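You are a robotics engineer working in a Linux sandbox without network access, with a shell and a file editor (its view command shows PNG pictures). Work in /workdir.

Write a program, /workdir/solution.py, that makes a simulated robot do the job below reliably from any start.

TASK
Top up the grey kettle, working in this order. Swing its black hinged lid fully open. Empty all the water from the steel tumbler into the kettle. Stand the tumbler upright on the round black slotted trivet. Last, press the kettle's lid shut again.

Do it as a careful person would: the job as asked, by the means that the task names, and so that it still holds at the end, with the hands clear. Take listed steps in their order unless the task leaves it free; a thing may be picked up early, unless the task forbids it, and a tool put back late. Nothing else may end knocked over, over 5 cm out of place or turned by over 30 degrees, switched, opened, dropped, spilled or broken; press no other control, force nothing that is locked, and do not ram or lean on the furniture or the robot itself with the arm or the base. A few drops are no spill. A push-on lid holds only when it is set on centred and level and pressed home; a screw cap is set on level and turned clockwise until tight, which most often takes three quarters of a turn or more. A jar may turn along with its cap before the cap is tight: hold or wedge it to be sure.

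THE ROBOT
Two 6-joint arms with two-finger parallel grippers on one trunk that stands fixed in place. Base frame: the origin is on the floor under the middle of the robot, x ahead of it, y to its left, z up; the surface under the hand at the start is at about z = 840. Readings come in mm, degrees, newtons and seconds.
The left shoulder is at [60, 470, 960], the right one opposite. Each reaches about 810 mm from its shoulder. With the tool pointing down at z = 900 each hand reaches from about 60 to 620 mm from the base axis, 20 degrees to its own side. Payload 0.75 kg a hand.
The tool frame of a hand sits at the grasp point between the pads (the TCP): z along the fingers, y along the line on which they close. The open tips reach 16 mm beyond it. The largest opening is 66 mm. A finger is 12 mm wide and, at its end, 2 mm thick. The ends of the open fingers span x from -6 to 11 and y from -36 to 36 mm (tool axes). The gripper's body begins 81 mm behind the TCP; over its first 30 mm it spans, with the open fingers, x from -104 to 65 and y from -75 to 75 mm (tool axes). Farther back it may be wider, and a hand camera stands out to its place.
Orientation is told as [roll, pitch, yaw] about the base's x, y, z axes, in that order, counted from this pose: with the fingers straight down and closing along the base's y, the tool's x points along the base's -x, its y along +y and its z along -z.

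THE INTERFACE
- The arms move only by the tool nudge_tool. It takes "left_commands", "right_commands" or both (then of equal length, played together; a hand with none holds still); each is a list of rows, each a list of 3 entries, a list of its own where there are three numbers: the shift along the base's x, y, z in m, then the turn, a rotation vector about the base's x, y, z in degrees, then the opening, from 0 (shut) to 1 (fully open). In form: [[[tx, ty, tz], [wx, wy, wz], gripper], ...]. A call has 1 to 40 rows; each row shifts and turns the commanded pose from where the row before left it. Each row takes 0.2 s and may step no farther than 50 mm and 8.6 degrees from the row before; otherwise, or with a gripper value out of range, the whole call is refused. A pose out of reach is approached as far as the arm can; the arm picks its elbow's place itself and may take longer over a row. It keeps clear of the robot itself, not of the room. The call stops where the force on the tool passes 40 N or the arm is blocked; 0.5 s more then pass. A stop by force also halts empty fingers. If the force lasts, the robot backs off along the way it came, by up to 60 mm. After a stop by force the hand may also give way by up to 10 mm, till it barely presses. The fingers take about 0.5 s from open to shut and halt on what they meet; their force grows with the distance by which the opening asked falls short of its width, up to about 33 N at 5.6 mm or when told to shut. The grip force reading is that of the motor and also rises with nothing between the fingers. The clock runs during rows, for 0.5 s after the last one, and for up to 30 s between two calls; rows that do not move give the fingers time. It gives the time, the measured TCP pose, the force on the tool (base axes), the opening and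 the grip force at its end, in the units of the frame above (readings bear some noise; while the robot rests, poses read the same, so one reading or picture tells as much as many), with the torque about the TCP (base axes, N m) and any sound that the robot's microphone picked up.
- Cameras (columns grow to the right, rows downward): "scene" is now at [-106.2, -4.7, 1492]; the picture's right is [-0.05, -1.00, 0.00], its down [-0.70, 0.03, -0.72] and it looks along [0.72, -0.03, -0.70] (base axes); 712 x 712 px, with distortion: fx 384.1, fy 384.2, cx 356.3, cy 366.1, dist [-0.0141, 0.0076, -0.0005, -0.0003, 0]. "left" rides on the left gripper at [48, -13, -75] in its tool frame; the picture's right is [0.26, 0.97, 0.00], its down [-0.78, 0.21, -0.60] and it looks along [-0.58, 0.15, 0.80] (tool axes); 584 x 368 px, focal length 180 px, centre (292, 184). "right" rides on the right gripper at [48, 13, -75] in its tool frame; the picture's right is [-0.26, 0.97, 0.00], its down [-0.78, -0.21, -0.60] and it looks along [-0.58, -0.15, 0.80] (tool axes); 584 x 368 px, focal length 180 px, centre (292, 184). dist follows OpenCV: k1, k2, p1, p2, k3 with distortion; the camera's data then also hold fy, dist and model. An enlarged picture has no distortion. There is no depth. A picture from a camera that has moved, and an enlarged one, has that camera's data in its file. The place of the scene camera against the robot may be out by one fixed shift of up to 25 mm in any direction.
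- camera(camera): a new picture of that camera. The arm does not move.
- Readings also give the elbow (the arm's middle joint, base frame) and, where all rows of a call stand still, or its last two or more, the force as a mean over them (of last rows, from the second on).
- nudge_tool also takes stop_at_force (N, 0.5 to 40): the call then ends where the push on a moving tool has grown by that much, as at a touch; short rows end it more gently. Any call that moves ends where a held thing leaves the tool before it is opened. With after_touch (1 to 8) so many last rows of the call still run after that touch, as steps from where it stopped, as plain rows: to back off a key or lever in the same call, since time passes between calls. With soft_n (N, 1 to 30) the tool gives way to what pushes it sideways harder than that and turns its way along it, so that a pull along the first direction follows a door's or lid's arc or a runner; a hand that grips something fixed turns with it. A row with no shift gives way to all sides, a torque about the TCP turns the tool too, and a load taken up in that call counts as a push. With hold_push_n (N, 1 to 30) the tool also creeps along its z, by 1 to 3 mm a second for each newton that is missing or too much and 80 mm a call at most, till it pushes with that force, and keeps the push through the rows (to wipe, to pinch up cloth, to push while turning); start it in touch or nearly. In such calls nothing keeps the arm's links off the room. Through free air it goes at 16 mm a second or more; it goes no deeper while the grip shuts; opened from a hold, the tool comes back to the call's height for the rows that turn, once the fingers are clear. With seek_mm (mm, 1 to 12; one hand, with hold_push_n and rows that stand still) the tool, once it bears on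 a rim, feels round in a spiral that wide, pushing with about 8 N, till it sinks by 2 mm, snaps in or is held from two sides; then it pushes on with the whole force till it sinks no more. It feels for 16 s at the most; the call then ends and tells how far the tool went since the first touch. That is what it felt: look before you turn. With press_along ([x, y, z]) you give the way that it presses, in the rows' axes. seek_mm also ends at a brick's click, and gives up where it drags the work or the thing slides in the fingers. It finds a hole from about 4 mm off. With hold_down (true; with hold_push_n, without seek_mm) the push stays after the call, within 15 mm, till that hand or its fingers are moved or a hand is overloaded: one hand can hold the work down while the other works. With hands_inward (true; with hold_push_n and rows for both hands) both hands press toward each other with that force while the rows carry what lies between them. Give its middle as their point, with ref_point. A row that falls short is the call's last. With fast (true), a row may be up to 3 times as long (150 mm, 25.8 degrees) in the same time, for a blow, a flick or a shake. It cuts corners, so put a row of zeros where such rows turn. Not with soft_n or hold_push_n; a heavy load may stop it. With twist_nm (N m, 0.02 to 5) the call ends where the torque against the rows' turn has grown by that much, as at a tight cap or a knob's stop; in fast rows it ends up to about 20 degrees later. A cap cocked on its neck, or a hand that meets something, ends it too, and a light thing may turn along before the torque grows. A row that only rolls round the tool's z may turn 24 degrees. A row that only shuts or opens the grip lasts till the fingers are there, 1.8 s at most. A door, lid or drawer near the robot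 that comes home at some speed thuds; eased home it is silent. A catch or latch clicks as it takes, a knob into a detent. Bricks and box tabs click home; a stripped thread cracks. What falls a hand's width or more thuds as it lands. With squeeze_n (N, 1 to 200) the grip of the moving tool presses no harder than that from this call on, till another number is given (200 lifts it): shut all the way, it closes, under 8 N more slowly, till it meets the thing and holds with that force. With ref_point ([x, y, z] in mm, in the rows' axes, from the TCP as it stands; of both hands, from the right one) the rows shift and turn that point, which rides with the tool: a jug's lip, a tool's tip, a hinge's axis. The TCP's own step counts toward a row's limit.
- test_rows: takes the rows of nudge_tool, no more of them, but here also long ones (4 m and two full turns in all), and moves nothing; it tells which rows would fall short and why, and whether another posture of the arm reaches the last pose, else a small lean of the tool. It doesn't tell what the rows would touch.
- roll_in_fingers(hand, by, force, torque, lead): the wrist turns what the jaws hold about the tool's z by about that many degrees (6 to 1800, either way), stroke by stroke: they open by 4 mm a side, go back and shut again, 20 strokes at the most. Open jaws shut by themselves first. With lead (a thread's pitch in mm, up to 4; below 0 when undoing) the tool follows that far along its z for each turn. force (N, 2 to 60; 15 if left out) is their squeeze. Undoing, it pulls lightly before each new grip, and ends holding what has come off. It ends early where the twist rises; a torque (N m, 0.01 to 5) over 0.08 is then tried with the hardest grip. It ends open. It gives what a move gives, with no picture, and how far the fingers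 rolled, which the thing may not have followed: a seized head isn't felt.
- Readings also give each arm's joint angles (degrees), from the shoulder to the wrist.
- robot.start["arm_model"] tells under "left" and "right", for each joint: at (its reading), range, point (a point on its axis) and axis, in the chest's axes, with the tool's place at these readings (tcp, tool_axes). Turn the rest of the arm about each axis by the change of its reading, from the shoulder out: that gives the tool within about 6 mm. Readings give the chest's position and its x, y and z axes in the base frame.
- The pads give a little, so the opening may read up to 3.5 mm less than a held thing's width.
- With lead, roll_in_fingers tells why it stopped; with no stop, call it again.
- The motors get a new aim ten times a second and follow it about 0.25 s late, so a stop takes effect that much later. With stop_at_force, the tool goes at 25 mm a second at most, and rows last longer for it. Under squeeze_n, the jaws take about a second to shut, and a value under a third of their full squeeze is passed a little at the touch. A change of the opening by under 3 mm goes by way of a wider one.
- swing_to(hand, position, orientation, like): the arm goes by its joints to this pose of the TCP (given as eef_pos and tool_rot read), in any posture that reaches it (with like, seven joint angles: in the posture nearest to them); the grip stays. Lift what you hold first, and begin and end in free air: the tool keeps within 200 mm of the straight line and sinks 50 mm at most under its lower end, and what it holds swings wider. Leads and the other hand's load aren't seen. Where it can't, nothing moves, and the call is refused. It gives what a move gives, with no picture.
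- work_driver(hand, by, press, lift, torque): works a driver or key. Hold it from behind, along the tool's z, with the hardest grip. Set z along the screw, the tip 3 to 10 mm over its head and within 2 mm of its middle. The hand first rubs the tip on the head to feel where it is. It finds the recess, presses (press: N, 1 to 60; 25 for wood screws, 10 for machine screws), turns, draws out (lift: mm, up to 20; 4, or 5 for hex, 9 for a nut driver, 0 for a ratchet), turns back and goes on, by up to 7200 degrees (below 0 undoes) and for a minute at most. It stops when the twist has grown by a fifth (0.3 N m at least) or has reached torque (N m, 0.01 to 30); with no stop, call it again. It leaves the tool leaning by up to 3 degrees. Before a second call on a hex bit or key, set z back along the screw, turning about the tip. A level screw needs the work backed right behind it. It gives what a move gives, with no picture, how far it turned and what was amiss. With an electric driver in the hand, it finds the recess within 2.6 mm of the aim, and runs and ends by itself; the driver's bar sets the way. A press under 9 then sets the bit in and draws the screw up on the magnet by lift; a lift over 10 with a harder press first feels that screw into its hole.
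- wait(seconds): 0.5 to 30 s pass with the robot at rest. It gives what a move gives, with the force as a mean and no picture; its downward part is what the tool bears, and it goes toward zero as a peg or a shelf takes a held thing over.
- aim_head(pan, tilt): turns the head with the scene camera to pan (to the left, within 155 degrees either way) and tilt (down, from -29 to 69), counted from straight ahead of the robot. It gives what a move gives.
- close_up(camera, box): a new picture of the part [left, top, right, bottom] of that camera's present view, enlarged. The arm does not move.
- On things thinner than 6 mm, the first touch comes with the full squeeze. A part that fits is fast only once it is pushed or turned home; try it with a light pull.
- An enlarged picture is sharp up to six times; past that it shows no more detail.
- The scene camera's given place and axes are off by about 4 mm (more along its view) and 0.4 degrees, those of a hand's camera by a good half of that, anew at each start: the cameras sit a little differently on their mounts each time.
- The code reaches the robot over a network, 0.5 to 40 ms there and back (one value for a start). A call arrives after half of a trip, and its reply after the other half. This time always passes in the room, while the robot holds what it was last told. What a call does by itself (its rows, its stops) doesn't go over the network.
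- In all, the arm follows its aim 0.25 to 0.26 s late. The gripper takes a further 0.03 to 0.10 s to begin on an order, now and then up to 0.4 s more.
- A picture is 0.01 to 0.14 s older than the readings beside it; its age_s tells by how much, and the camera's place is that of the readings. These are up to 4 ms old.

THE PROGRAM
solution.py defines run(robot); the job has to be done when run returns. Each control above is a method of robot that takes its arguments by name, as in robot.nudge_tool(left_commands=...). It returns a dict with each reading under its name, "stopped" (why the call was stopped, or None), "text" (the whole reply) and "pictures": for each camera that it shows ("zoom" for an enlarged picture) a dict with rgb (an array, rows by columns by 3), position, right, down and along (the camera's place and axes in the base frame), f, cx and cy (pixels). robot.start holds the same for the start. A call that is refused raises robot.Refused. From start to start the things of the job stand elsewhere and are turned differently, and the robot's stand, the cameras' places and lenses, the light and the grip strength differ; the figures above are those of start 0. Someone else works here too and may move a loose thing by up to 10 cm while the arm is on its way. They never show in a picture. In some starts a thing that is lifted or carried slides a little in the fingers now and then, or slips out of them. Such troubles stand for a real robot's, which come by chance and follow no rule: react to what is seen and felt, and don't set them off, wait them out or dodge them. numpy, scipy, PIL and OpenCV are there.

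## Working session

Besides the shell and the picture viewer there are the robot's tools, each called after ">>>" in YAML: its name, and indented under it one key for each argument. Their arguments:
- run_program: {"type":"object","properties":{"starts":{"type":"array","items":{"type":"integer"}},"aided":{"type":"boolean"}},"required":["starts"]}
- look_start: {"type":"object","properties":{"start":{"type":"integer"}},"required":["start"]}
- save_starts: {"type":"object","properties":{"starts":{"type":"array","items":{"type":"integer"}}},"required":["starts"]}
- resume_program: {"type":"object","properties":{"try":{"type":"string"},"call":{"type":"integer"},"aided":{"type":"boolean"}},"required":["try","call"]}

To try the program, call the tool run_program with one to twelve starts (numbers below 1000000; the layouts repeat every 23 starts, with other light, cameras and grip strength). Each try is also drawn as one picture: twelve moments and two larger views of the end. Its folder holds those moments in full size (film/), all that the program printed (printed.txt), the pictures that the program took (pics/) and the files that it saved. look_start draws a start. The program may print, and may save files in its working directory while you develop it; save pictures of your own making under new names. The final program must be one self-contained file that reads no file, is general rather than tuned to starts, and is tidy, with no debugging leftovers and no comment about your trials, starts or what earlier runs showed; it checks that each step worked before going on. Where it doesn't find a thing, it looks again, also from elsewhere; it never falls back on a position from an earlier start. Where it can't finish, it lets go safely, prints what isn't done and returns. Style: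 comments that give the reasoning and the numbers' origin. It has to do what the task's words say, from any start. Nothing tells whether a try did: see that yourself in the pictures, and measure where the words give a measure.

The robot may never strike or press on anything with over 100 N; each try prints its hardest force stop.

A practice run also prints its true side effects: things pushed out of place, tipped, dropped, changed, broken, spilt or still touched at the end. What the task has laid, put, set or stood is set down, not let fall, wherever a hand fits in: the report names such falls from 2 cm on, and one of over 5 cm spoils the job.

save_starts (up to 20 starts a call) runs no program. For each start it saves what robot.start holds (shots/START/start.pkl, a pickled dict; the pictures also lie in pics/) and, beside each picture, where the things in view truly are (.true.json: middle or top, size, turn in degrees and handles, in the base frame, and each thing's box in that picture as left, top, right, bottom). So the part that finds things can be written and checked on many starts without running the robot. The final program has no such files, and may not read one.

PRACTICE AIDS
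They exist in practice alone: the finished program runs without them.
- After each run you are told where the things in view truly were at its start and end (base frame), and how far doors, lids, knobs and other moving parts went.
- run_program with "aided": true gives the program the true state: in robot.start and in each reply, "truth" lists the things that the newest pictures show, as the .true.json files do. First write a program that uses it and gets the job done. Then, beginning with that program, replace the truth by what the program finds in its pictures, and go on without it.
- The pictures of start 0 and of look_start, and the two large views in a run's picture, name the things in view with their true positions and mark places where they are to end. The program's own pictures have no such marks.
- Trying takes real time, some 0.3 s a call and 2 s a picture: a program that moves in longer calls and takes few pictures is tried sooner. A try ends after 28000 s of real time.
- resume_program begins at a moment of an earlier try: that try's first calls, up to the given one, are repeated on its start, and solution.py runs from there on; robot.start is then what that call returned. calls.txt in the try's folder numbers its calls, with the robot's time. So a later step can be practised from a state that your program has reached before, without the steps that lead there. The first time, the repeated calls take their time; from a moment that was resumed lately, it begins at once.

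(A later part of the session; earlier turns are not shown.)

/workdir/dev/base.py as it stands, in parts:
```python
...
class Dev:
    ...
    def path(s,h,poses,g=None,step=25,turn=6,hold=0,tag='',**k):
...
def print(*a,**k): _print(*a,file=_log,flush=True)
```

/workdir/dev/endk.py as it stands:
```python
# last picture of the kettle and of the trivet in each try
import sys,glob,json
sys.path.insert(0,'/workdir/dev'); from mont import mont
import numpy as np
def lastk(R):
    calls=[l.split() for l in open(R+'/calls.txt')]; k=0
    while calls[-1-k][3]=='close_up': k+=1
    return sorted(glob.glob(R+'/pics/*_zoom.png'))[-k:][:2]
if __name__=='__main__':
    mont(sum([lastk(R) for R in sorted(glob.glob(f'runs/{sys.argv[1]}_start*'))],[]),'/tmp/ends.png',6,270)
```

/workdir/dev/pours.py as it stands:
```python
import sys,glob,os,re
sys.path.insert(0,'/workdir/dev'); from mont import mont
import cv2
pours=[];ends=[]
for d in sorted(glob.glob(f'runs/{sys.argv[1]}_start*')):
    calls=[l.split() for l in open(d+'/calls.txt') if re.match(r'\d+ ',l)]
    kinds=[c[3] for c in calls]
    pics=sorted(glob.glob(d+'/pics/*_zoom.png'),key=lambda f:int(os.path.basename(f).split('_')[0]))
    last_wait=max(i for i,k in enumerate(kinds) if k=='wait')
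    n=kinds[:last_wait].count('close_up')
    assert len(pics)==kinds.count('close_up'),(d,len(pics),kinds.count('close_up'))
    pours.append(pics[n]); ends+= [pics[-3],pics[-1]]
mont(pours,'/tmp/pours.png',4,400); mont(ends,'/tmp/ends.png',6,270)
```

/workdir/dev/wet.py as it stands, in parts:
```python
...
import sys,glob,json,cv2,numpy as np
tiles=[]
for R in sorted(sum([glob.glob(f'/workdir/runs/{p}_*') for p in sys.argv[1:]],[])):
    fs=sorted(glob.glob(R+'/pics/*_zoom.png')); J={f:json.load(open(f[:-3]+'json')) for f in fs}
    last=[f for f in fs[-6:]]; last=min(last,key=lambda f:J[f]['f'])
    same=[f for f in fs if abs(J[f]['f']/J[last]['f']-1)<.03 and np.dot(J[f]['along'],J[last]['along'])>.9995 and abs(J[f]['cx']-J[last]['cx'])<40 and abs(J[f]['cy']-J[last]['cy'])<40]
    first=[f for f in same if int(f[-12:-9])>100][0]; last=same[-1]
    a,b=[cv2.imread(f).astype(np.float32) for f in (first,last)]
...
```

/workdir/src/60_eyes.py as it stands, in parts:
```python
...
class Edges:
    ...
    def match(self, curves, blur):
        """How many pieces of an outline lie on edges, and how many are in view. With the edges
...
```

View /tmp/m.png

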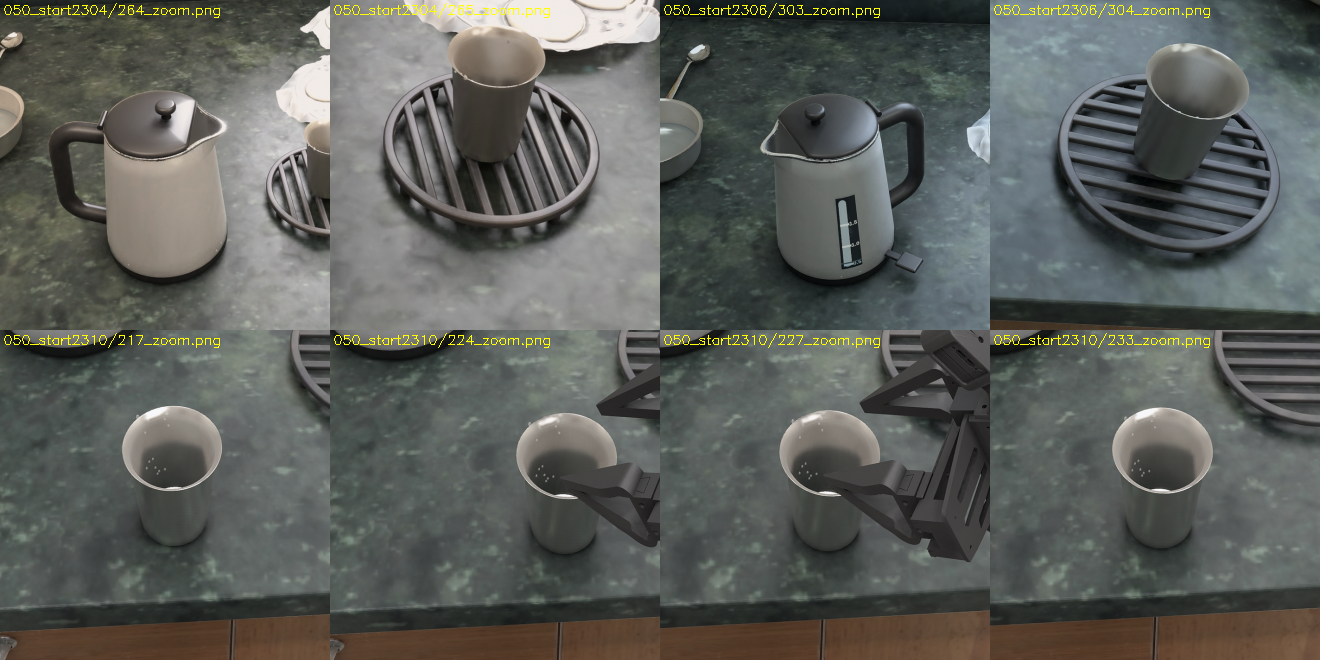

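>>> run_program:
  starts: [2312,2313,2314,2315,2316,2317,2318,2319,2320,2321,2322]

```text
start 2312: the program ran to its end; ended at 301 s after 217 calls; force stops 0; side effects: none; picture: runs/051_start2312/film.png
truly, at the start (base frame, mm): kettle lid middle [541.0, 105.0, 1039.0], turned to -0.0 degrees (shut 0.0, open 82.0); steel tumbler middle [323.0, 121.0, 888.0], turned -37.0 degrees; kettle middle [541.0, 133.0, 938.0], turned 91.0 degrees; trivet top [438.0, -115.0, 858.0], turned -104.0 degrees; water bowl middle [620.0, 500.0, 872.0], turned -90.0 degrees
truly, at the end (base frame, mm): kettle lid middle [542.0, 106.0, 1039.0], turned to -0.0 degrees (shut 0.0, open 82.0); steel tumbler middle [439.0, -119.0, 906.0], turned -74.0 degrees; kettle middle [541.0, 134.0, 938.0], turned 92.0 degrees; trivet top [438.0, -115.0, 858.0], turned -104.0 degrees; water bowl middle [620.0, 500.0, 872.0], turned -90.0 degrees
truly, parts that move: kettle lid turns from 0 (shut) to 82 (open) degrees: -0 at the start, -0 to 82 on the way, -0 at the end; top drawer slides from 0 (shut) to 465 (open) mm: 0 at the start, 0 to 0 on the way, 0 at the end; kettle switch turns from 0 (shut) to 14 (open) degrees: -0 at the start, -0 to -0 on the way, -0 at the end; second drawer slides from 0 (shut) to 465 (open) mm: 0 at the start, 0 to 0 on the way, 0 at the end
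Done.

start 2313: the program ran to its end; ended at 305 s after 213 calls; force stops 0; side effects: none; picture: runs/051_start2313/film.png
truly, at the start (base frame, mm): kettle lid middle [633.0, 183.0, 1039.0], turned to -0.0 degrees (shut 0.0, open 82.0); steel tumbler middle [436.0, 110.0, 888.0], turned 45.0 degrees; kettle middle [656.0, 199.0, 938.0], turned 37.0 degrees; trivet top [378.0, -134.0, 858.0], turned 113.0 degrees; water bowl middle [620.0, 500.0, 872.0], turned -90.0 degrees
truly, at the end (base frame, mm): kettle lid middle [634.0, 184.0, 1039.0], turned to -0.0 degrees (shut 0.0, open 82.0); steel tumbler middle [384.0, -133.0, 906.0], turned 26.0 degrees; kettle middle [658.0, 200.0, 938.0], turned 35.0 degrees; trivet top [378.0, -134.0, 858.0], turned 113.0 degrees; water bowl middle [620.0, 500.0, 872.0], turned -90.0 degrees
truly, parts that move: kettle lid turns from 0 (shut) to 82 (open) degrees: -0 at the start, -0 to 82 on the way, -0 at the end; top drawer slides from 0 (shut) to 465 (open) mm: 0 at the start, 0 to 0 on the way, 0 at the end; kettle switch turns from 0 (shut) to 14 (open) degrees: -0 at the start, -0 to -0 on the way, 0 at the end; second drawer slides from 0 (shut) to 465 (open) mm: 0 at the start, 0 to 0 on the way, 0 at the end; gas cock turns from 0 (shut) to 90 (open) degrees: -0 at the start, -0 to -0 on the way, -0 at the end
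Done.

start 2314: the program ran to its end; ended at 323 s after 225 calls; force stops 0; side effects: none; picture: runs/051_start2314/film.png
truly, at the start (base frame, mm): kettle lid middle [617.0, 210.0, 1039.0], turned to -0.0 degrees (shut 0.0, open 82.0); steel tumbler middle [347.0, 83.0, 888.0], turned 30.0 degrees; kettle middle [602.0, 233.0, 938.0], turned 123.0 degrees; trivet top [352.0, -138.0, 858.0], turned 99.0 degrees; water bowl middle [620.0, 500.0, 872.0], turned -90.0 degrees
truly, at the end (base frame, mm): kettle lid middle [617.0, 210.0, 1039.0], turned to -0.0 degrees (shut 0.0, open 82.0); steel tumbler middle [352.0, -138.0, 906.0], turned 8.0 degrees; kettle middle [602.0, 233.0, 938.0], turned 123.0 degrees; trivet top [352.0, -138.0, 858.0], turned 99.0 degrees; water bowl middle [620.0, 500.0, 872.0], turned -90.0 degrees
truly, parts that move: kettle lid turns from 0 (shut) to 82 (open) degrees: -0 at the start, -0 to 82 on the way, -0 at the end; kettle switch turns from 0 (shut) to 14 (open) degrees: -0 at the start, -0 to -0 on the way, 0 at the end; top drawer slides from 0 (shut) to 465 (open) mm: 0 at the start, 0 to 0 on the way, 0 at the end; second drawer slides from 0 (shut) to 465 (open) mm: 0 at the start, 0 to 0 on the way, 0 at the end
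Done.

start 2315: the program ran to its end; ended at 308 s after 225 calls; force stops 0; side effects: none; picture: runs/051_start2315/film.png
truly, at the start (base frame, mm): kettle lid middle [446.0, 59.0, 1039.0], turned to -0.0 degrees (shut 0.0, open 82.0); steel tumbler middle [362.0, -110.0, 888.0], turned -26.0 degrees; kettle middle [449.0, 87.0, 938.0], turned 85.0 degrees; trivet top [399.0, -296.0, 858.0], turned 83.0 degrees; trivet middle [399.0, -296.0, 849.0], turned 83.0 degrees; small steel bowl middle [580.0, 600.0, 858.0], turned -90.0 degrees; water bowl middle [620.0, 350.0, 872.0], turned -90.0 degrees
truly, at the end (base frame, mm): kettle lid middle [446.0, 60.0, 1039.0], turned to -0.0 degrees (shut 0.0, open 82.0); steel tumbler middle [399.0, -296.0, 906.0], turned 23.0 degrees; kettle middle [449.0, 87.0, 938.0], turned 85.0 degrees; trivet top [399.0, -296.0, 858.0], turned 83.0 degrees; trivet middle [399.0, -296.0, 849.0], turned 83.0 degrees; small steel bowl middle [580.0, 600.0, 858.0], turned -90.0 degrees; water bowl middle [620.0, 350.0, 872.0], turned -90.0 degrees
truly, parts that move: kettle lid turns from 0 (shut) to 82 (open) degrees: -0 at the start, -0 to 82 on the way, -0 at the end; top drawer slides from 0 (shut) to 465 (open) mm: 0 at the start, 0 to 0 on the way, 0 at the end; kettle switch turns from 0 (shut) to 14 (open) degrees: -0 at the start, -0 to -0 on the way, 0 at the end; gas cock turns from 0 (shut) to 90 (open) degrees: -0 at the start, -0 to -0 on the way, -0 at the end; right burner knob turns from 0 (shut) to 170 (open) degrees: 0 at the start, 0 to 0 on the way, 0 at the end; second drawer slides from 0 (shut) to 465 (open) mm: 0 at the start, 0 to 0 on the way, 0 at the end
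Done.

start 2316: the program ran to its end; ended at 301 s after 221 calls; force stops 0; side effects: none; picture: runs/051_start2316/film.png
truly, at the start (base frame, mm): kettle lid middle [395.0, 38.0, 1039.0], turned to -0.0 degrees (shut 0.0, open 82.0); steel tumbler middle [283.0, -161.0, 888.0], turned 150.0 degrees; kettle middle [390.0, 66.0, 938.0], turned 101.0 degrees; trivet top [340.0, -361.0, 858.0], turned -103.0 degrees; trivet middle [340.0, -361.0, 849.0], turned -103.0 degrees; small steel bowl middle [580.0, 550.0, 858.0], turned -90.0 degrees
truly, at the end (base frame, mm): kettle lid middle [395.0, 38.0, 1039.0], turned to -0.0 degrees (shut 0.0, open 82.0); steel tumbler middle [342.0, -359.0, 906.0], turned -158.0 degrees; kettle middle [390.0, 66.0, 938.0], turned 101.0 degrees; trivet top [340.0, -361.0, 858.0], turned -103.0 degrees; trivet middle [340.0, -361.0, 849.0], turned -103.0 degrees; small steel bowl middle [580.0, 550.0, 858.0], turned -90.0 degrees
truly, parts that move: kettle lid turns from 0 (shut) to 82 (open) degrees: -0 at the start, -0 to 82 on the way, -0 at the end; kettle switch turns from 0 (shut) to 14 (open) degrees: -0 at the start, -0 to -0 on the way, 0 at the end; top drawer slides from 0 (shut) to 465 (open) mm: 0 at the start, 0 to 0 on the way, 0 at the end; right burner knob turns from 0 (shut) to 170 (open) degrees: 0 at the start, 0 to 0 on the way, 0 at the end; gas cock turns from 0 (shut) to 90 (open) degrees: -0 at the start, -0 to -0 on the way, -0 at the end; second drawer slides from 0 (shut) to 465 (open) mm: 0 at the start, 0 to 0 on the way, 0 at the end; left steelware cupboard door turns from 0 (shut) to 108 (open) degrees: 0 at the start, 0 to 0 on the way, 0 at the end
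Done.

start 2317: the program ran to its end; ended at 301 s after 220 calls; force stops 0; side effects: none; picture: runs/051_start2317/film.png
truly, at the start (base frame, mm): kettle lid middle [357.0, 87.0, 1039.0], turned to -0.0 degrees (shut 0.0, open 82.0); steel tumbler middle [282.0, -185.0, 888.0], turned -103.0 degrees; kettle middle [380.0, 102.0, 938.0], turned 34.0 degrees; trivet top [460.0, -180.0, 858.0], turned -90.0 degrees; water bowl middle [620.0, 400.0, 872.0], turned -90.0 degrees; trivet middle [460.0, -180.0, 849.0], turned -90.0 degrees
truly, at the end (base frame, mm): kettle lid middle [357.0, 87.0, 1039.0], turned to -0.0 degrees (shut 0.0, open 82.0); steel tumbler middle [460.0, -176.0, 906.0], turned -83.0 degrees; kettle middle [380.0, 102.0, 938.0], turned 34.0 degrees; trivet top [460.0, -180.0, 858.0], turned -90.0 degrees; water bowl middle [620.0, 400.0, 872.0], turned -90.0 degrees; small steel bowl middle [580.0, 650.0, 858.0], turned -90.0 degrees
truly, parts that move: kettle lid turns from 0 (shut) to 82 (open) degrees: -0 at the start, -0 to 82 on the way, -0 at the end; kettle switch turns from 0 (shut) to 14 (open) degrees: -0 at the start, -0 to -0 on the way, 0 at the end; top drawer slides from 0 (shut) to 465 (open) mm: 0 at the start, 0 to 0 on the way, 0 at the end; right burner knob turns from 0 (shut) to 170 (open) degrees: 0 at the start, 0 to 0 on the way, 0 at the end; gas cock turns from 0 (shut) to 90 (open) degrees: -0 at the start, -0 to -0 on the way, -0 at the end; left steelware cupboard door turns from 0 (shut) to 108 (open) degrees: 0 at the start, 0 to 0 on the way, 0 at the end
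Done.

start 2318: the program ran to its end; ended at 363 s after 262 calls; force stops 0; side effects: none; picture: runs/051_start2318/film.png
truly, at the start (base frame, mm): kettle lid middle [574.0, 35.0, 1039.0], turned to -0.0 degrees (shut 0.0, open 82.0); steel tumbler middle [287.0, -67.0, 888.0], turned -156.0 degrees; kettle middle [546.0, 38.0, 938.0], turned 174.0 degrees; trivet top [460.0, -180.0, 858.0], turned -90.0 degrees; water bowl middle [620.0, 400.0, 872.0], turned -90.0 degrees; trivet middle [460.0, -180.0, 849.0], turned -90.0 degrees; small steel bowl middle [580.0, 650.0, 858.0], turned -90.0 degrees
truly, at the end (base frame, mm): kettle lid middle [574.0, 35.0, 1039.0], turned to -0.0 degrees (shut 0.0, open 82.0); steel tumbler middle [462.0, -182.0, 906.0], turned 175.0 degrees; kettle middle [546.0, 39.0, 938.0], turned 174.0 degrees; trivet top [460.0, -180.0, 858.0], turned -90.0 degrees; water bowl middle [620.0, 400.0, 872.0], turned -90.0 degrees; small steel bowl middle [580.0, 650.0, 858.0], turned -90.0 degrees; trivet middle [460.0, -180.0, 849.0], turned -90.0 degrees
truly, parts that move: kettle lid turns from 0 (shut) to 82 (open) degrees: -0 at the start, -0 to 82 on the way, -0 at the end; kettle switch turns from 0 (shut) to 14 (open) degrees: -0 at the start, -0 to -0 on the way, 0 at the end; top drawer slides from 0 (shut) to 465 (open) mm: 0 at the start, 0 to 0 on the way, 0 at the end; right burner knob turns from 0 (shut) to 170 (open) degrees: 0 at the start, 0 to 0 on the way, 0 at the end; gas cock turns from 0 (shut) to 90 (open) degrees: -0 at the start, -0 to -0 on the way, -0 at the end; second drawer slides from 0 (shut) to 465 (open) mm: 0 at the start, 0 to 0 on the way, 0 at the end
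Done.

start 2319: the program ran to its end; ended at 362 s after 261 calls; force stops 0; side effects: none; picture: runs/051_start2319/film.png
truly, at the start (base frame, mm): kettle lid middle [436.0, 74.0, 1039.0], turned to -0.0 degrees (shut 0.0, open 82.0); steel tumbler middle [265.0, -168.0, 888.0], turned -104.0 degrees; kettle middle [449.0, 49.0, 938.0], turned -62.0 degrees; trivet top [365.0, -329.0, 858.0], turned 84.0 degrees; trivet middle [365.0, -329.0, 849.0], turned 84.0 degrees; small steel bowl middle [580.0, 550.0, 858.0], turned -90.0 degrees
truly, at the end (base frame, mm): kettle lid middle [434.0, 75.0, 1039.0], turned to -0.0 degrees (shut 0.0, open 82.0); steel tumbler middle [368.0, -329.0, 906.0], turned -90.0 degrees; kettle middle [447.0, 50.0, 938.0], turned -62.0 degrees; trivet top [365.0, -329.0, 858.0], turned 84.0 degrees; trivet middle [365.0, -329.0, 849.0], turned 84.0 degrees; small steel bowl middle [580.0, 550.0, 858.0], turned -90.0 degrees
truly, parts that move: kettle lid turns from 0 (shut) to 82 (open) degrees: -0 at the start, -0 to 82 on the way, -0 at the end; kettle switch turns from 0 (shut) to 14 (open) degrees: -0 at the start, -0 to -0 on the way, 0 at the end; top drawer slides from 0 (shut) to 465 (open) mm: 0 at the start, 0 to 0 on the way, 0 at the end; gas cock turns from 0 (shut) to 90 (open) degrees: -0 at the start, -0 to -0 on the way, -0 at the end; right burner knob turns from 0 (shut) to 170 (open) degrees: 0 at the start, 0 to 0 on the way, 0 at the end; second drawer slides from 0 (shut) to 465 (open) mm: 0 at the start, 0 to 0 on the way, 0 at the end
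Done.

start 2320: the program ran to its end; ended at 305 s after 221 calls; force stops 0; side effects: none; picture: runs/051_start2320/film.png
truly, at the start (base frame, mm): kettle lid middle [446.0, 91.0, 1039.0], turned to -0.0 degrees (shut 0.0, open 82.0); steel tumbler middle [287.0, -81.0, 888.0], turned -180.0 degrees; kettle middle [470.0, 106.0, 938.0], turned 32.0 degrees; trivet top [420.0, -232.0, 858.0], turned 2.0 degrees; trivet middle [420.0, -232.0, 849.0], turned 2.0 degrees; water bowl middle [620.0, 400.0, 872.0], turned -90.0 degrees
truly, at the end (base frame, mm): kettle lid middle [446.0, 91.0, 1039.0], turned to -0.0 degrees (shut 0.0, open 82.0); steel tumbler middle [420.0, -231.0, 906.0], turned 118.0 degrees; kettle middle [470.0, 106.0, 938.0], turned 32.0 degrees; trivet top [420.0, -232.0, 858.0], turned 2.0 degrees; trivet middle [420.0, -232.0, 849.0], turned 2.0 degrees; water bowl middle [620.0, 400.0, 872.0], turned -90.0 degrees; small steel bowl middle [580.0, 650.0, 858.0], turned -90.0 degrees
truly, parts that move: kettle lid turns from 0 (shut) to 82 (open) degrees: -0 at the start, -0 to 81.8 on the way, -0 at the end; kettle switch turns from 0 (shut) to 14 (open) degrees: -0 at the start, -0 to -0 on the way, 0 at the end; top drawer slides from 0 (shut) to 465 (open) mm: 0 at the start, 0 to 0 on the way, 0 at the end; right burner knob turns from 0 (shut) to 170 (open) degrees: 0 at the start, 0 to 0 on the way, 0 at the end; gas cock turns from 0 (shut) to 90 (open) degrees: -0 at the start, -0 to -0 on the way, -0 at the end
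Done.

start 2321: the program ran to its end; ended at 303 s after 219 calls; force stops 0; side effects: none; picture: runs/051_start2321/film.png
truly, at the start (base frame, mm): kettle lid middle [508.0, 48.0, 1039.0], turned to -0.0 degrees (shut 0.0, open 82.0); steel tumbler middle [304.0, -95.0, 888.0], turned -32.0 degrees; kettle middle [534.0, 37.0, 938.0], turned -23.0 degrees; trivet top [460.0, -280.0, 858.0], turned -90.0 degrees; trivet middle [460.0, -280.0, 849.0], turned -90.0 degrees; small steel bowl middle [580.0, 550.0, 858.0], turned -90.0 degrees
truly, at the end (base frame, mm): kettle lid middle [509.0, 48.0, 1039.0], turned to -0.0 degrees (shut 0.0, open 82.0); steel tumbler middle [462.0, -280.0, 906.0], turned -64.0 degrees; kettle middle [534.0, 37.0, 938.0], turned -23.0 degrees; trivet top [460.0, -280.0, 858.0], turned -90.0 degrees; trivet middle [460.0, -280.0, 849.0], turned -90.0 degrees; small steel bowl middle [580.0, 550.0, 858.0], turned -90.0 degrees
truly, parts that move: kettle lid turns from 0 (shut) to 82 (open) degrees: -0 at the start, -0 to 82 on the way, -0 at the end; kettle switch turns from 0 (shut) to 14 (open) degrees: -0 at the start, -0 to -0 on the way, 0 at the end; top drawer slides from 0 (shut) to 465 (open) mm: 0 at the start, 0 to 0 on the way, 0 at the end; right burner knob turns from 0 (shut) to 170 (open) degrees: 0 at the start, 0 to 0 on the way, 0 at the end; gas cock turns from 0 (shut) to 90 (open) degrees: -0 at the start, -0 to -0 on the way, -0 at the end; second drawer slides from 0 (shut) to 465 (open) mm: 0 at the start, 0 to 0 on the way, 0 at the end
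Done.

start 2322: the program ran to its end; ended at 300 s after 221 calls; force stops 0; side effects: none; picture: runs/051_start2322/film.png
truly, at the start (base frame, mm): kettle lid middle [533.0, 91.0, 1039.0], turned to -0.0 degrees (shut 0.0, open 82.0); steel tumbler middle [334.0, 7.0, 888.0], turned -91.0 degrees; kettle middle [559.0, 100.0, 938.0], turned 20.0 degrees; trivet top [496.0, -202.0, 858.0], turned 34.0 degrees
truly, at the end (base frame, mm): kettle lid middle [533.0, 91.0, 1039.0], turned to -0.0 degrees (shut 0.0, open 82.0); steel tumbler middle [497.0, -202.0, 906.0], turned -120.0 degrees; kettle middle [559.0, 100.0, 938.0], turned 20.0 degrees; trivet top [496.0, -202.0, 858.0], turned 35.0 degrees
truly, parts that move: kettle lid turns from 0 (shut) to 82 (open) degrees: -0 at the start, -0 to 82 on the way, -0 at the end; kettle switch turns from 0 (shut) to 14 (open) degrees: -0 at the start, -0 to -0 on the way, 0 at the end; top drawer slides from 0 (shut) to 465 (open) mm: 0 at the start, 0 to 0 on the way, 0 at the end; right burner knob turns from 0 (shut) to 170 (open) degrees: 0 at the start, 0 to 0 on the way, 0 at the end; second drawer slides from 0 (shut) to 465 (open) mm: 0 at the start, 0 to 0 on the way, 0 at the end
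Done.
```

```bash
cd /workdir && python3 dev/pours.py 051 && python3 dev/endk.py 051 && python3 - <<'E'
s=open('dev/wet.py').read()
s=s.replace("last=[f for f in fs[-6:]]; last=min(last,key=lambda f:J[f]['f'])","last=lastk(R)[0]").replace("tiles=[]","sys.path.insert(0,'/workdir/dev'); from endk import lastk\ntiles=[]",1).replace("; last=same[-1]","")
open('dev/wet.py','w').write(s)
E
python3 dev/wet.py 050 051; md5sum solution.py dev/final_v3.py runs/050_start2300/solution.py runs/051_start2322/solution.py; cat runs/05[01]_*/printed.txt | sort | uniq -c
```

```text
f45629547b5a8d48ea75cd4f25f252f4  solution.py
f45629547b5a8d48ea75cd4f25f252f4  dev/final_v3.py
f45629547b5a8d48ea75cd4f25f252f4  runs/050_start2300/solution.py
f45629547b5a8d48ea75cd4f25f252f4  runs/051_start2322/solution.py
     23 Done.
      1 Setback: the tumbler is not where it was
```

View /tmp/pours.png

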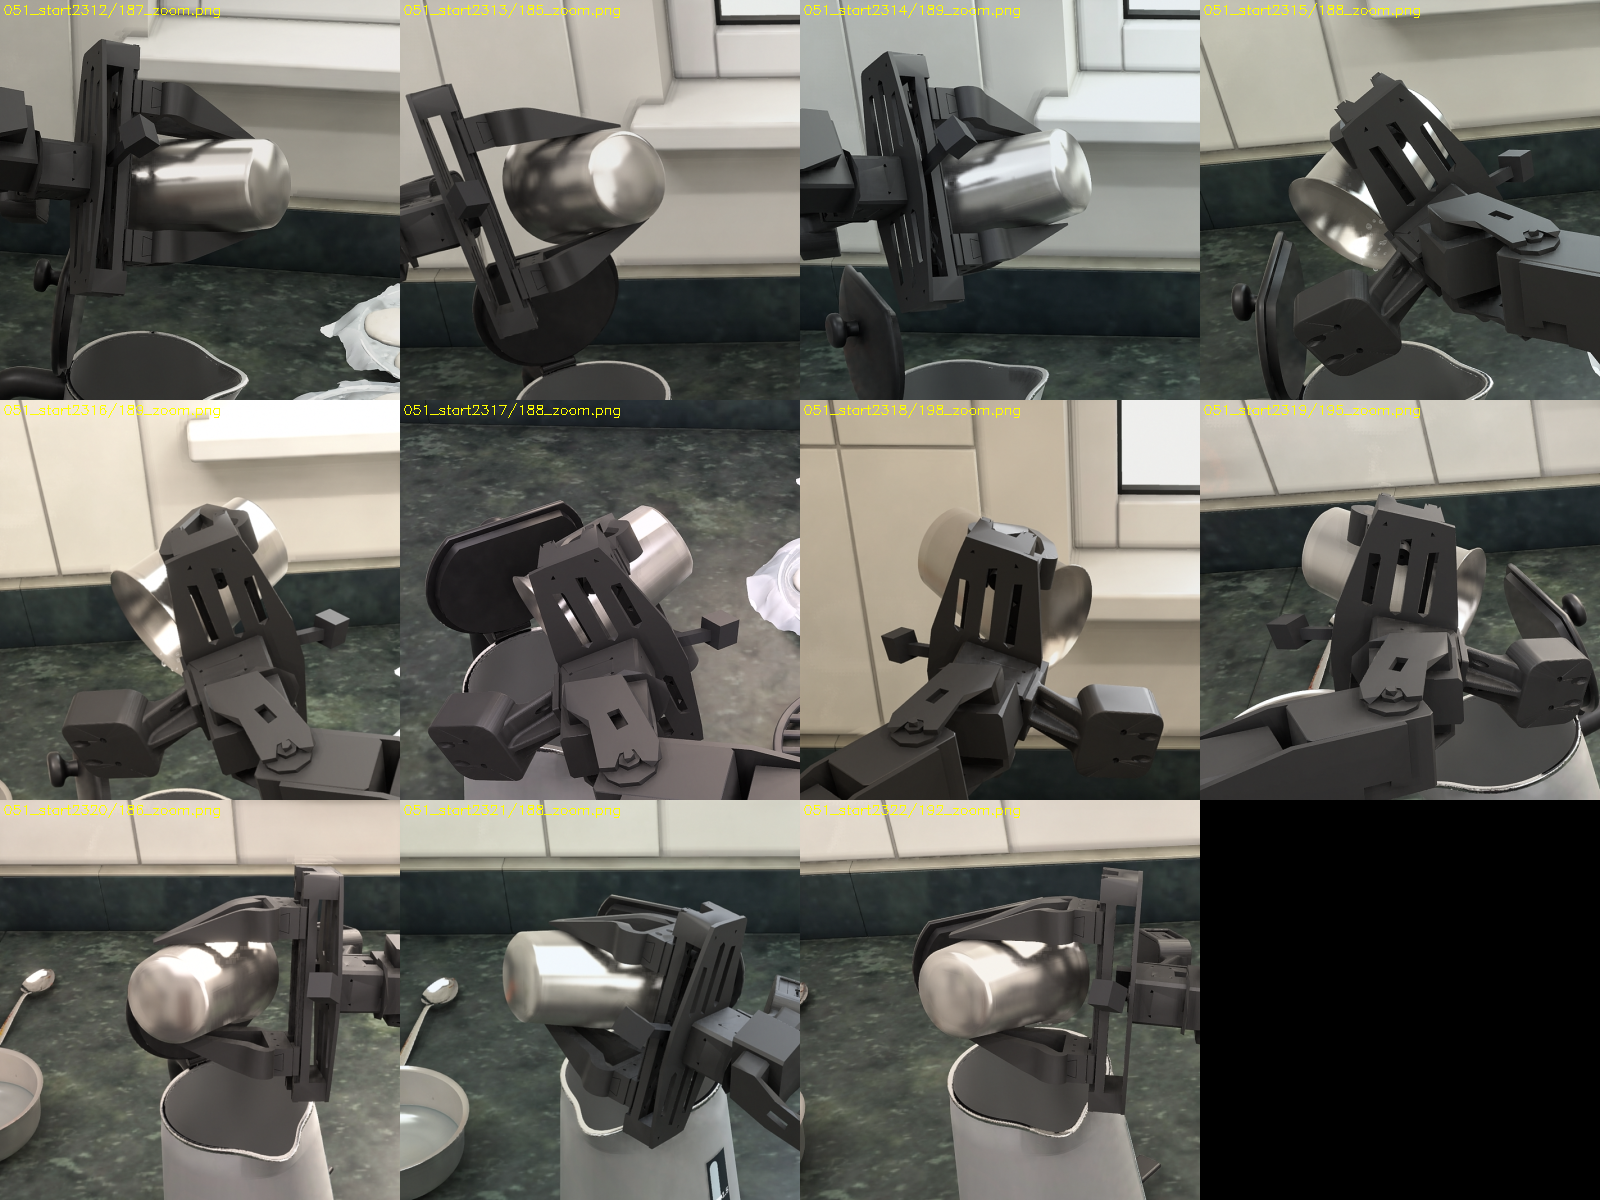

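View /tmp/ends.png

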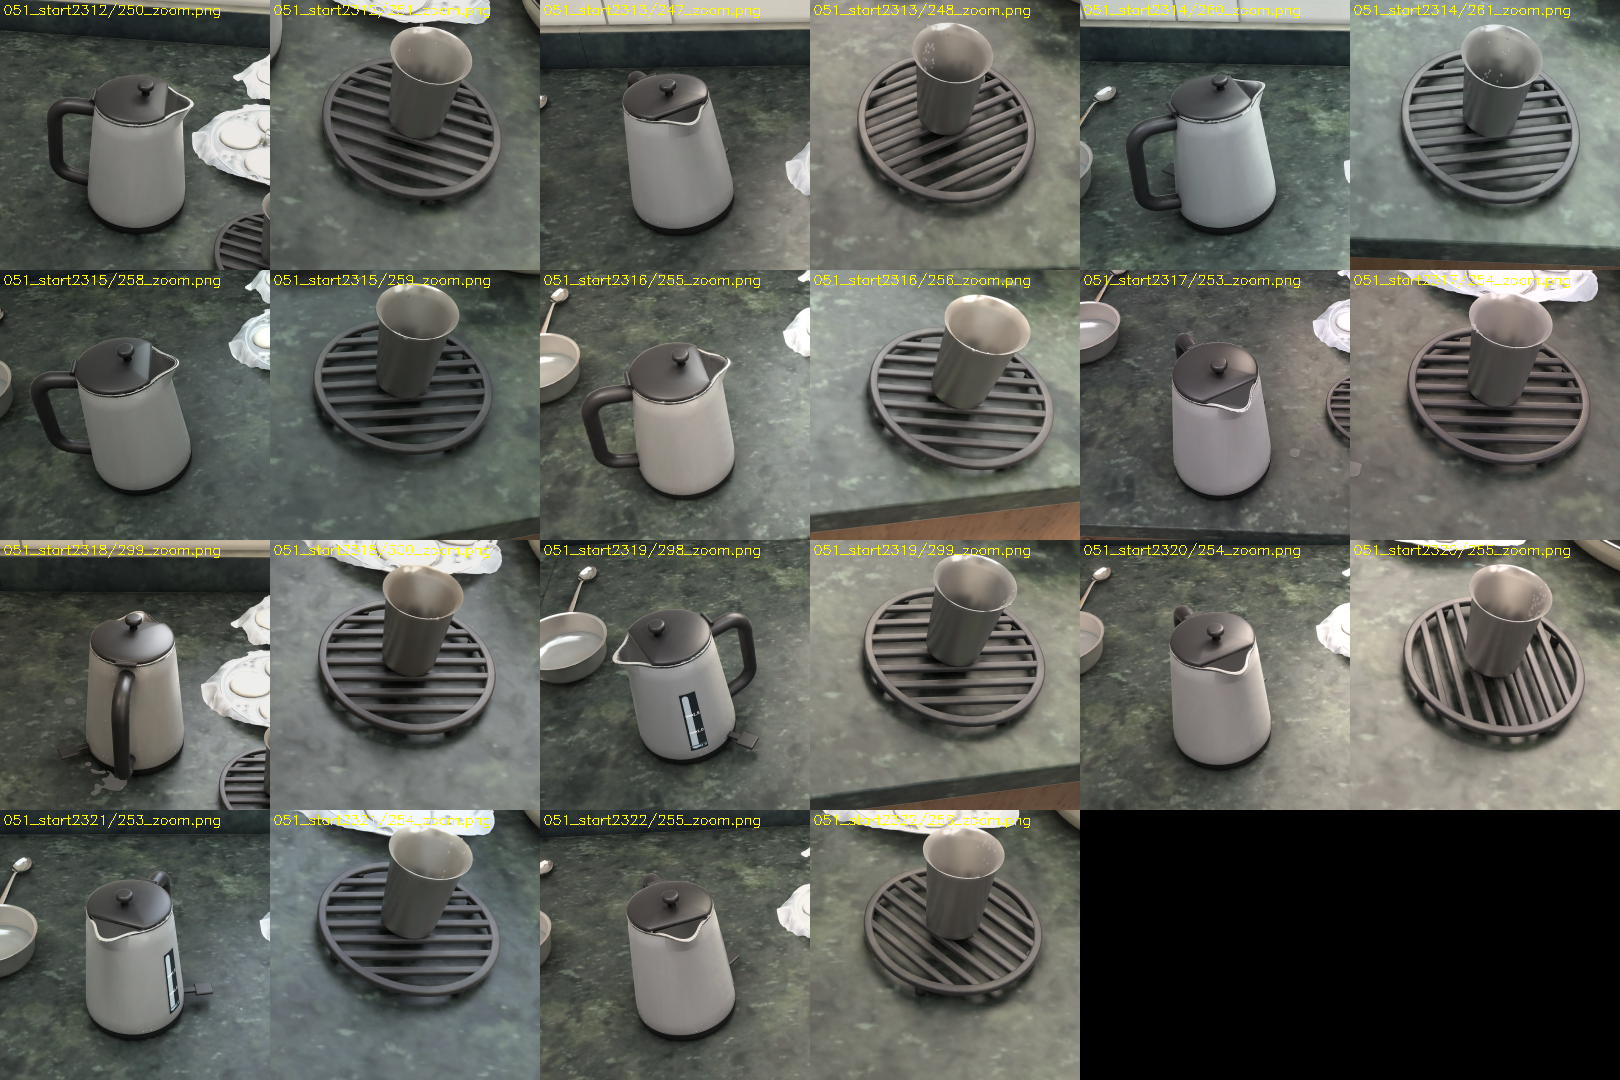

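View /tmp/wet.png

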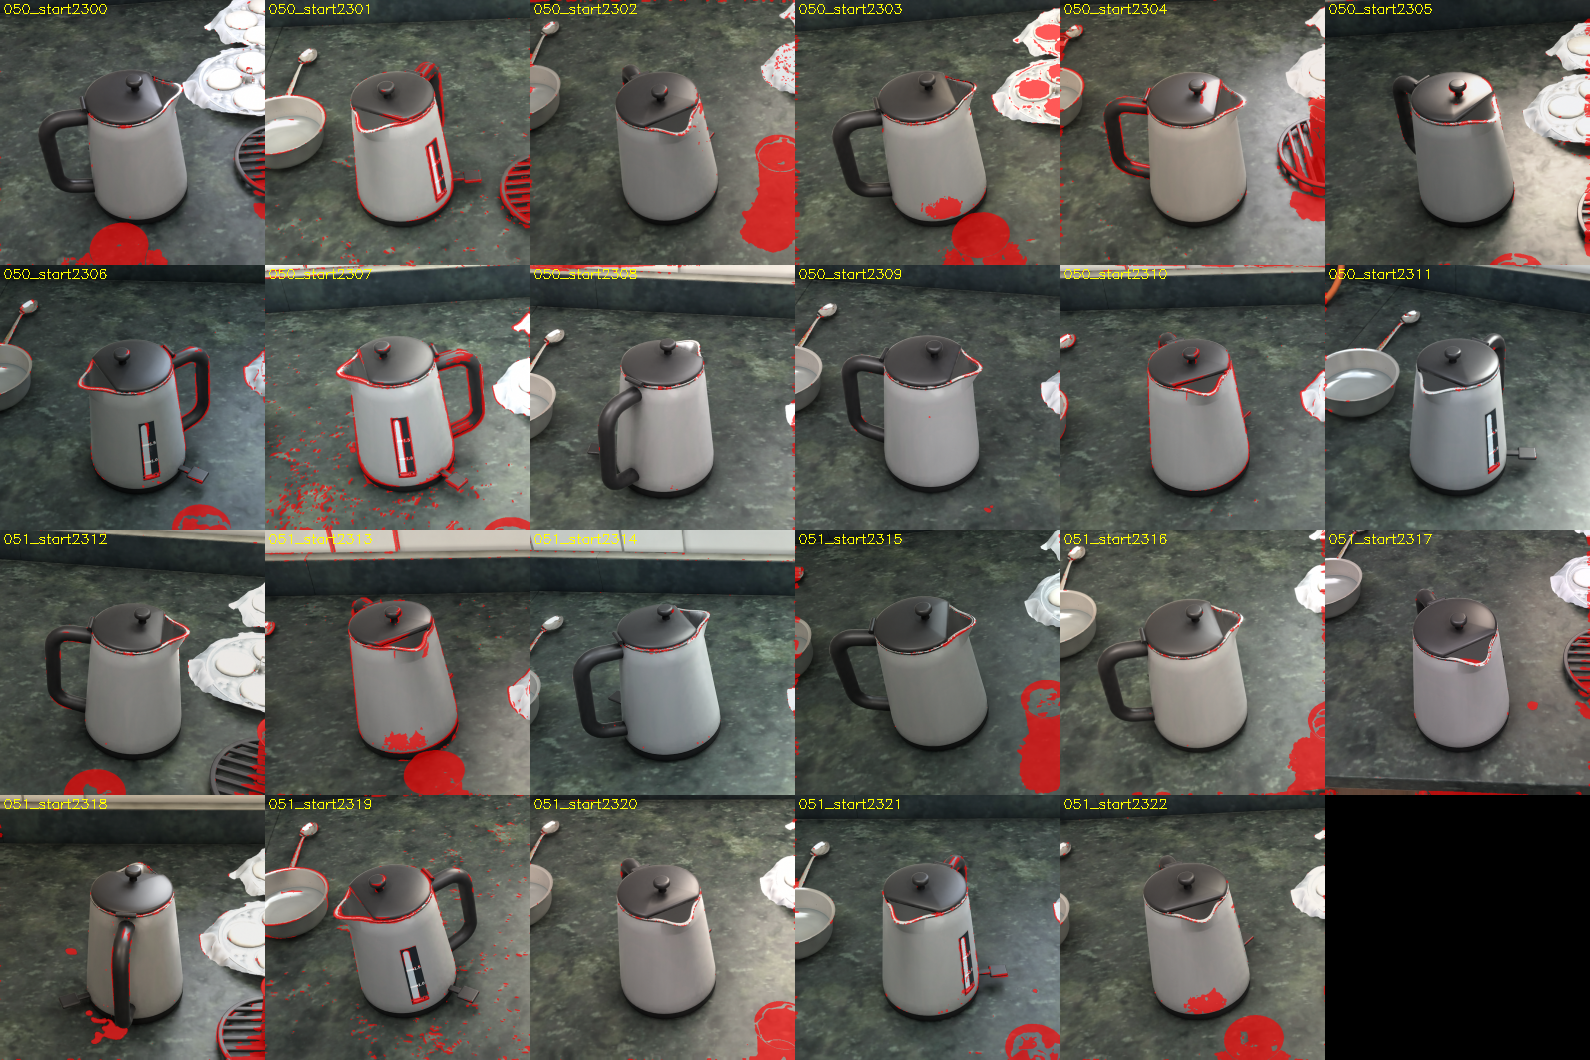

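```bash
cd /workdir && python3 - <<'E'
import sys,glob,re; sys.path.insert(0,'dev'); from mont import mont
R='runs/051_start2318'
calls=[l.split() for l in open(R+'/calls.txt') if re.match(r'\d+ ',l)]
print(*[' '.join(c) for c in calls[148:178]],sep='; ')
fs=[f for f in sorted(glob.glob(R+'/pics/*.png')) if 178<=int(f.split('/')[-1][:3])<=226]; print([f.split('/')[-1][:-4] for f in fs])
E
sed -n '/^class Kettle/,/^class Tumbler/p' src/40_shapes.py; sed -n '1,32p' src/40_shapes.py
```

```text
149 195.6 s nudge_tool; 150 200.7 s nudge_tool; 151 200.7 s close_up; 152 200.8 s camera; 153 201.1 s close_up; 154 204.7 s nudge_tool; 155 204.7 s close_up; 156 204.8 s camera; 157 205.1 s close_up; 158 206.2 s nudge_tool; 159 207.3 s nudge_tool; 160 208.4 s nudge_tool; 161 209.5 s nudge_tool; 162 210.6 s nudge_tool; 163 211.8 s nudge_tool; 164 216.7 s nudge_tool; 165 221.2 s nudge_tool; 166 223.7 s wait; 167 223.8 s close_up; 168 223.8 s camera; 169 230.8 s nudge_tool; 170 234.6 s swing_to; 171 236.1 s swing_to; 172 237.2 s swing_to; 173 237.2 s close_up; 174 237.2 s camera; 175 239.5 s nudge_tool; 176 241.0 s nudge_tool; 177 242.2 s nudge_tool; 178 243.3 s nudge_tool
['180_zoom', '181_left', '182_zoom', '184_zoom', '185_left', '186_zoom', '198_zoom', '199_left', '205_zoom', '206_left', '219_zoom', '220_zoom', '221_zoom']
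class Kettle(Thing):
    """Its own axes start on the counter under the middle of its body, with x to the spout."""

    RIM, RIM_RADIUS, FOOT_RADIUS = 198.0, 60.0, 80.0
    HINGE = np.array([-61.5, 0, 199])
    KNOB, KNOB_RADIUS = np.array([13.0, 0, 224]), 12.0
    LID_RADIUS, LID_FRONT = 59.0, 42.0
    LID_UNDER, LID_EDGE, LID_TOP = 192.0, 199.5, 209.0
    OPEN = 82.0                             # the hinge's stop
    HANDLE = np.array([[-58.0, 0, 178], [-104, 0, 180], [-123, 0, 160], [-126, 0, 59],
                       [-107, 0, 42], [-75, 0, 37]])

    def __init__(self, x, y, heading=0.0, lid=0.0):
        self.place, self.heading, self.lid = vec(x, y, COUNTER), heading, lid
        self.axes = rot_z(heading)

    def world(self, points):
        return self.place + np.asarray(points, float) @ self.axes.T

    def on_lid(self, points, lid):
        """Where points of the shut lid (kettle's axes) are when it is open by that angle."""
        return self.world(self.HINGE + apply(rot_y(-np.asarray(lid, float)), points - self.HINGE))

    def lid_axes(self, lid):
        return self.axes @ rot_y(-np.asarray(lid, float))

    def hull(self):
        return self.world(np.vstack([arc(88, 0, 24), arc(66, 215, 24), [[86, 0, 200]],
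                                     self.HANDLE + [-16, 14, 12], self.HANDLE + [-16, -14, 12]]))

    def window(self):
        """The middle and the reach of a close look at it."""
        return self.place + 140 * UP, 200

    def radius(self, height):
        return np.interp(height, [0, self.RIM], [self.FOOT_RADIUS, self.RIM_RADIUS])

    def to_body(self, points):
        p = (points - self.place) @ self.axes
        parts = [to_prism(norm(p[..., :2]) - self.radius(p[..., 2]), p[..., 2] - self.RIM),
                 to_rod(p, (50, 0, 186), (69, 0, 186), 11),         # spout
                 to_rod(p, (-38, 65, 22), (-56, 97, 22), 20)]       # switch
        parts += [to_rod(p, a, b, 12) for a, b in zip(self.HANDLE, self.HANDLE[1:])]
        return np.min(parts, 0)

    def to_lid(self, points, lid, knob=True):
        p = (points - self.world(self.HINGE)) @ self.lid_axes(lid) + self.HINGE
        radius = norm(p[..., :2])
        dome = self.LID_TOP - 6 * np.minimum(radius / self.LID_RADIUS, 1) ** 2
        distance = to_prism(np.maximum(radius - self.LID_RADIUS, p[..., 0] - self.LID_FRONT),
                            np.maximum(p[..., 2] - dome, self.LID_UNDER - p[..., 2]))
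        if knob:
            distance = np.minimum(distance, to_rod(p, self.KNOB - 12 * UP, self.KNOB - 3 * UP,
                                                   self.KNOB_RADIUS + 1))
        return distance

    def distance(self, points):
        # The exact shape is slow to ask, and is only needed close by.
        distance = to_rod(points, self.world((-20, 0, 60)), self.world((-20, 0, 200)), 135)
        near = points[distance < 40]
        distance[distance < 40] = np.minimum(self.to_body(near), self.to_lid(near, self.lid))
        return distance

    def outline(self, eye, rough=False):
        """A rough outline is only what looks much the same at any heading."""
        eye = apply(inv(self.axes), eye - self.place)
        sides, facing = cone_sides(eye, (27, 78.5), (187, 60.9), 28)
        spout = np.exp(-(np.linspace(-180, 180, 73) / 16) ** 2)
        curves = [arc(58.5 + 17.2 * spout, self.RIM - 2.8 * spout, 73, -180, 180)]
        # The body's sides and both edges of its black foot; from above, the rim hides them.
        foot = [arc(78.4, 15.2, 40, *facing), arc(79.8, 2.4, 24, facing[0] + 35, facing[1] - 35)]
        curves += [shown((facing[1] - facing[0] > 70)[..., None], curve) for curve in sides + foot]
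        if not rough:
            curves += self.handle_outline(eye) + self.lid_outline(eye)
        return [placed(curve, self.place, self.axes) for curve in curves]

    def handle_outline(self, eye):
        line = finer(self.HANDLE, 6)
        ray = eye[..., None, :] - line
        across = np.cross(np.gradient(line, axis=0), ray)
        # It is hidden where the ray to the eye leads through the body.
        share = np.clip(-(line * ray)[..., :2].sum(-1) / norm(ray[..., :2]) ** 2, 0, 1)
        nearest = line + share[..., None] * ray
        seen = norm(nearest[..., :2]) > self.radius(nearest[..., 2]) - 3
        seen |= nearest[..., 2] > self.RIM + 35
        return [shown(seen, line + side * across / norm(across)[..., None]) for side in (-11, 11)]

    def lid_outline(self, eye):
        def edge(radius, front, z):
            corner = acos(front / radius)
            return [arc(radius, z, 46, corner, 360 - corner),
                    vec(front, np.linspace(-0.9, 0.9, 15) * radius * sin(corner), z)]

        middle = self.LID_EDGE * UP
        toward = apply(rot_y(self.lid), eye - self.HINGE) + self.HINGE - middle
        toward = (toward / norm(toward)[..., None])[..., None, :]
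        rise = toward[..., 2]
        round_edge, front_edge = edge(self.LID_RADIUS, self.LID_FRONT, self.LID_EDGE)
        # The round edge of a shut lid lies on the rim, and would match with the lid open too.
        curves = [shown(np.asarray(self.lid)[..., None] > 20, round_edge), front_edge,
                  shown(rise > -0.3, self.KNOB + arc(11.3, 0, 21))]
        # Seen from the side, the near half of its skirt shows, and the skyline of its dome.
        for curve in edge(52.8, 37.6, self.LID_UNDER):
            near = (curve * toward)[..., :2].sum(-1) > 0
            curves.append(shown((rise < 0) | ((rise < 0.4) & near), curve))
        dome = np.array([self.LID_RADIUS, self.LID_RADIUS, self.LID_TOP - self.LID_EDGE])
        turn = rot_z(atan2(toward[..., 1], toward[..., 0]))
        turn = turn @ rot_y(-atan2(rise / dome[2], norm(toward[..., :2]) / dome[0]) - 90)
        skyline = middle + dome * apply(turn, arc(1, 0, 25, -80, 80))
        curves.append(shown((abs(rise - 0.1) < 0.2) & (skyline[..., 0] < self.LID_FRONT), skyline))
        return [self.HINGE + (curve - self.HINGE) @ rot_y(self.lid) for curve in curves]


class Tumbler(Thing):


# ------------------------------------------------------------------ shapes
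# All sizes are measured in enlarged pictures from the calibrated cameras. A thing gives its
# distance from points, for planning, and its outline, for finding it in a picture. An outline
# is a list of curves with a point every 5 mm or so, NaN where hidden. A thing made from arrays
# stands for many guesses, and its curves then have one more axis in front.

def box_points(x, y, z, step):
    """Points on the faces of a box with these ranges."""
    axes = [np.linspace(low, high, int((high - low) / step) + 2) for low, high in (x, y, z)]
    points = vec(*np.meshgrid(*axes)).reshape(-1, 3)
    return points[((points == points.min(0)) | (points == points.max(0))).any(1)]


# In tool axes: rail, wrist, the housing on top and its post, and the hand camera underneath.
HAND_PARTS = [box_points((-22, 22), (-75, 75), (-110, -81), 23),
              box_points((-26, 26), (-28, 28), (-215, -120), 30),
              box_points((-104, -56), (-22, 22), (-137, -88), 25),
              box_points((-55, -25), (-10, 10), (-125, -105), 31),
              box_points((30, 65), (-24, 24), (-95, -74), 25)]
# Cross sections of a finger: z, its span in x, and its inner and outer face beyond the opening.
FINGER = np.array([[17, -2, 8, 0, 2], [8, -5, 9, 0, 5], [0, -7, 10, 1, 8], [-10, -11, 12, 1, 12],
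                   [-20, -14, 13, 2, 16], [-32, -19, 15, 2, 21], [-45, -24, 22, 3, 27],
                   [-58, -28, 28, 4, 29], [-72, -20, 20, 4, 29]], float)


def fingers(opening):
    return [np.array([[x, side * (opening / 2 + y), z] for z, low, high, inner, outer in FINGER
                      for x in (low, (low + high) / 2, high) for y in (inner, outer)])
            for side in (-1, 1)]
```

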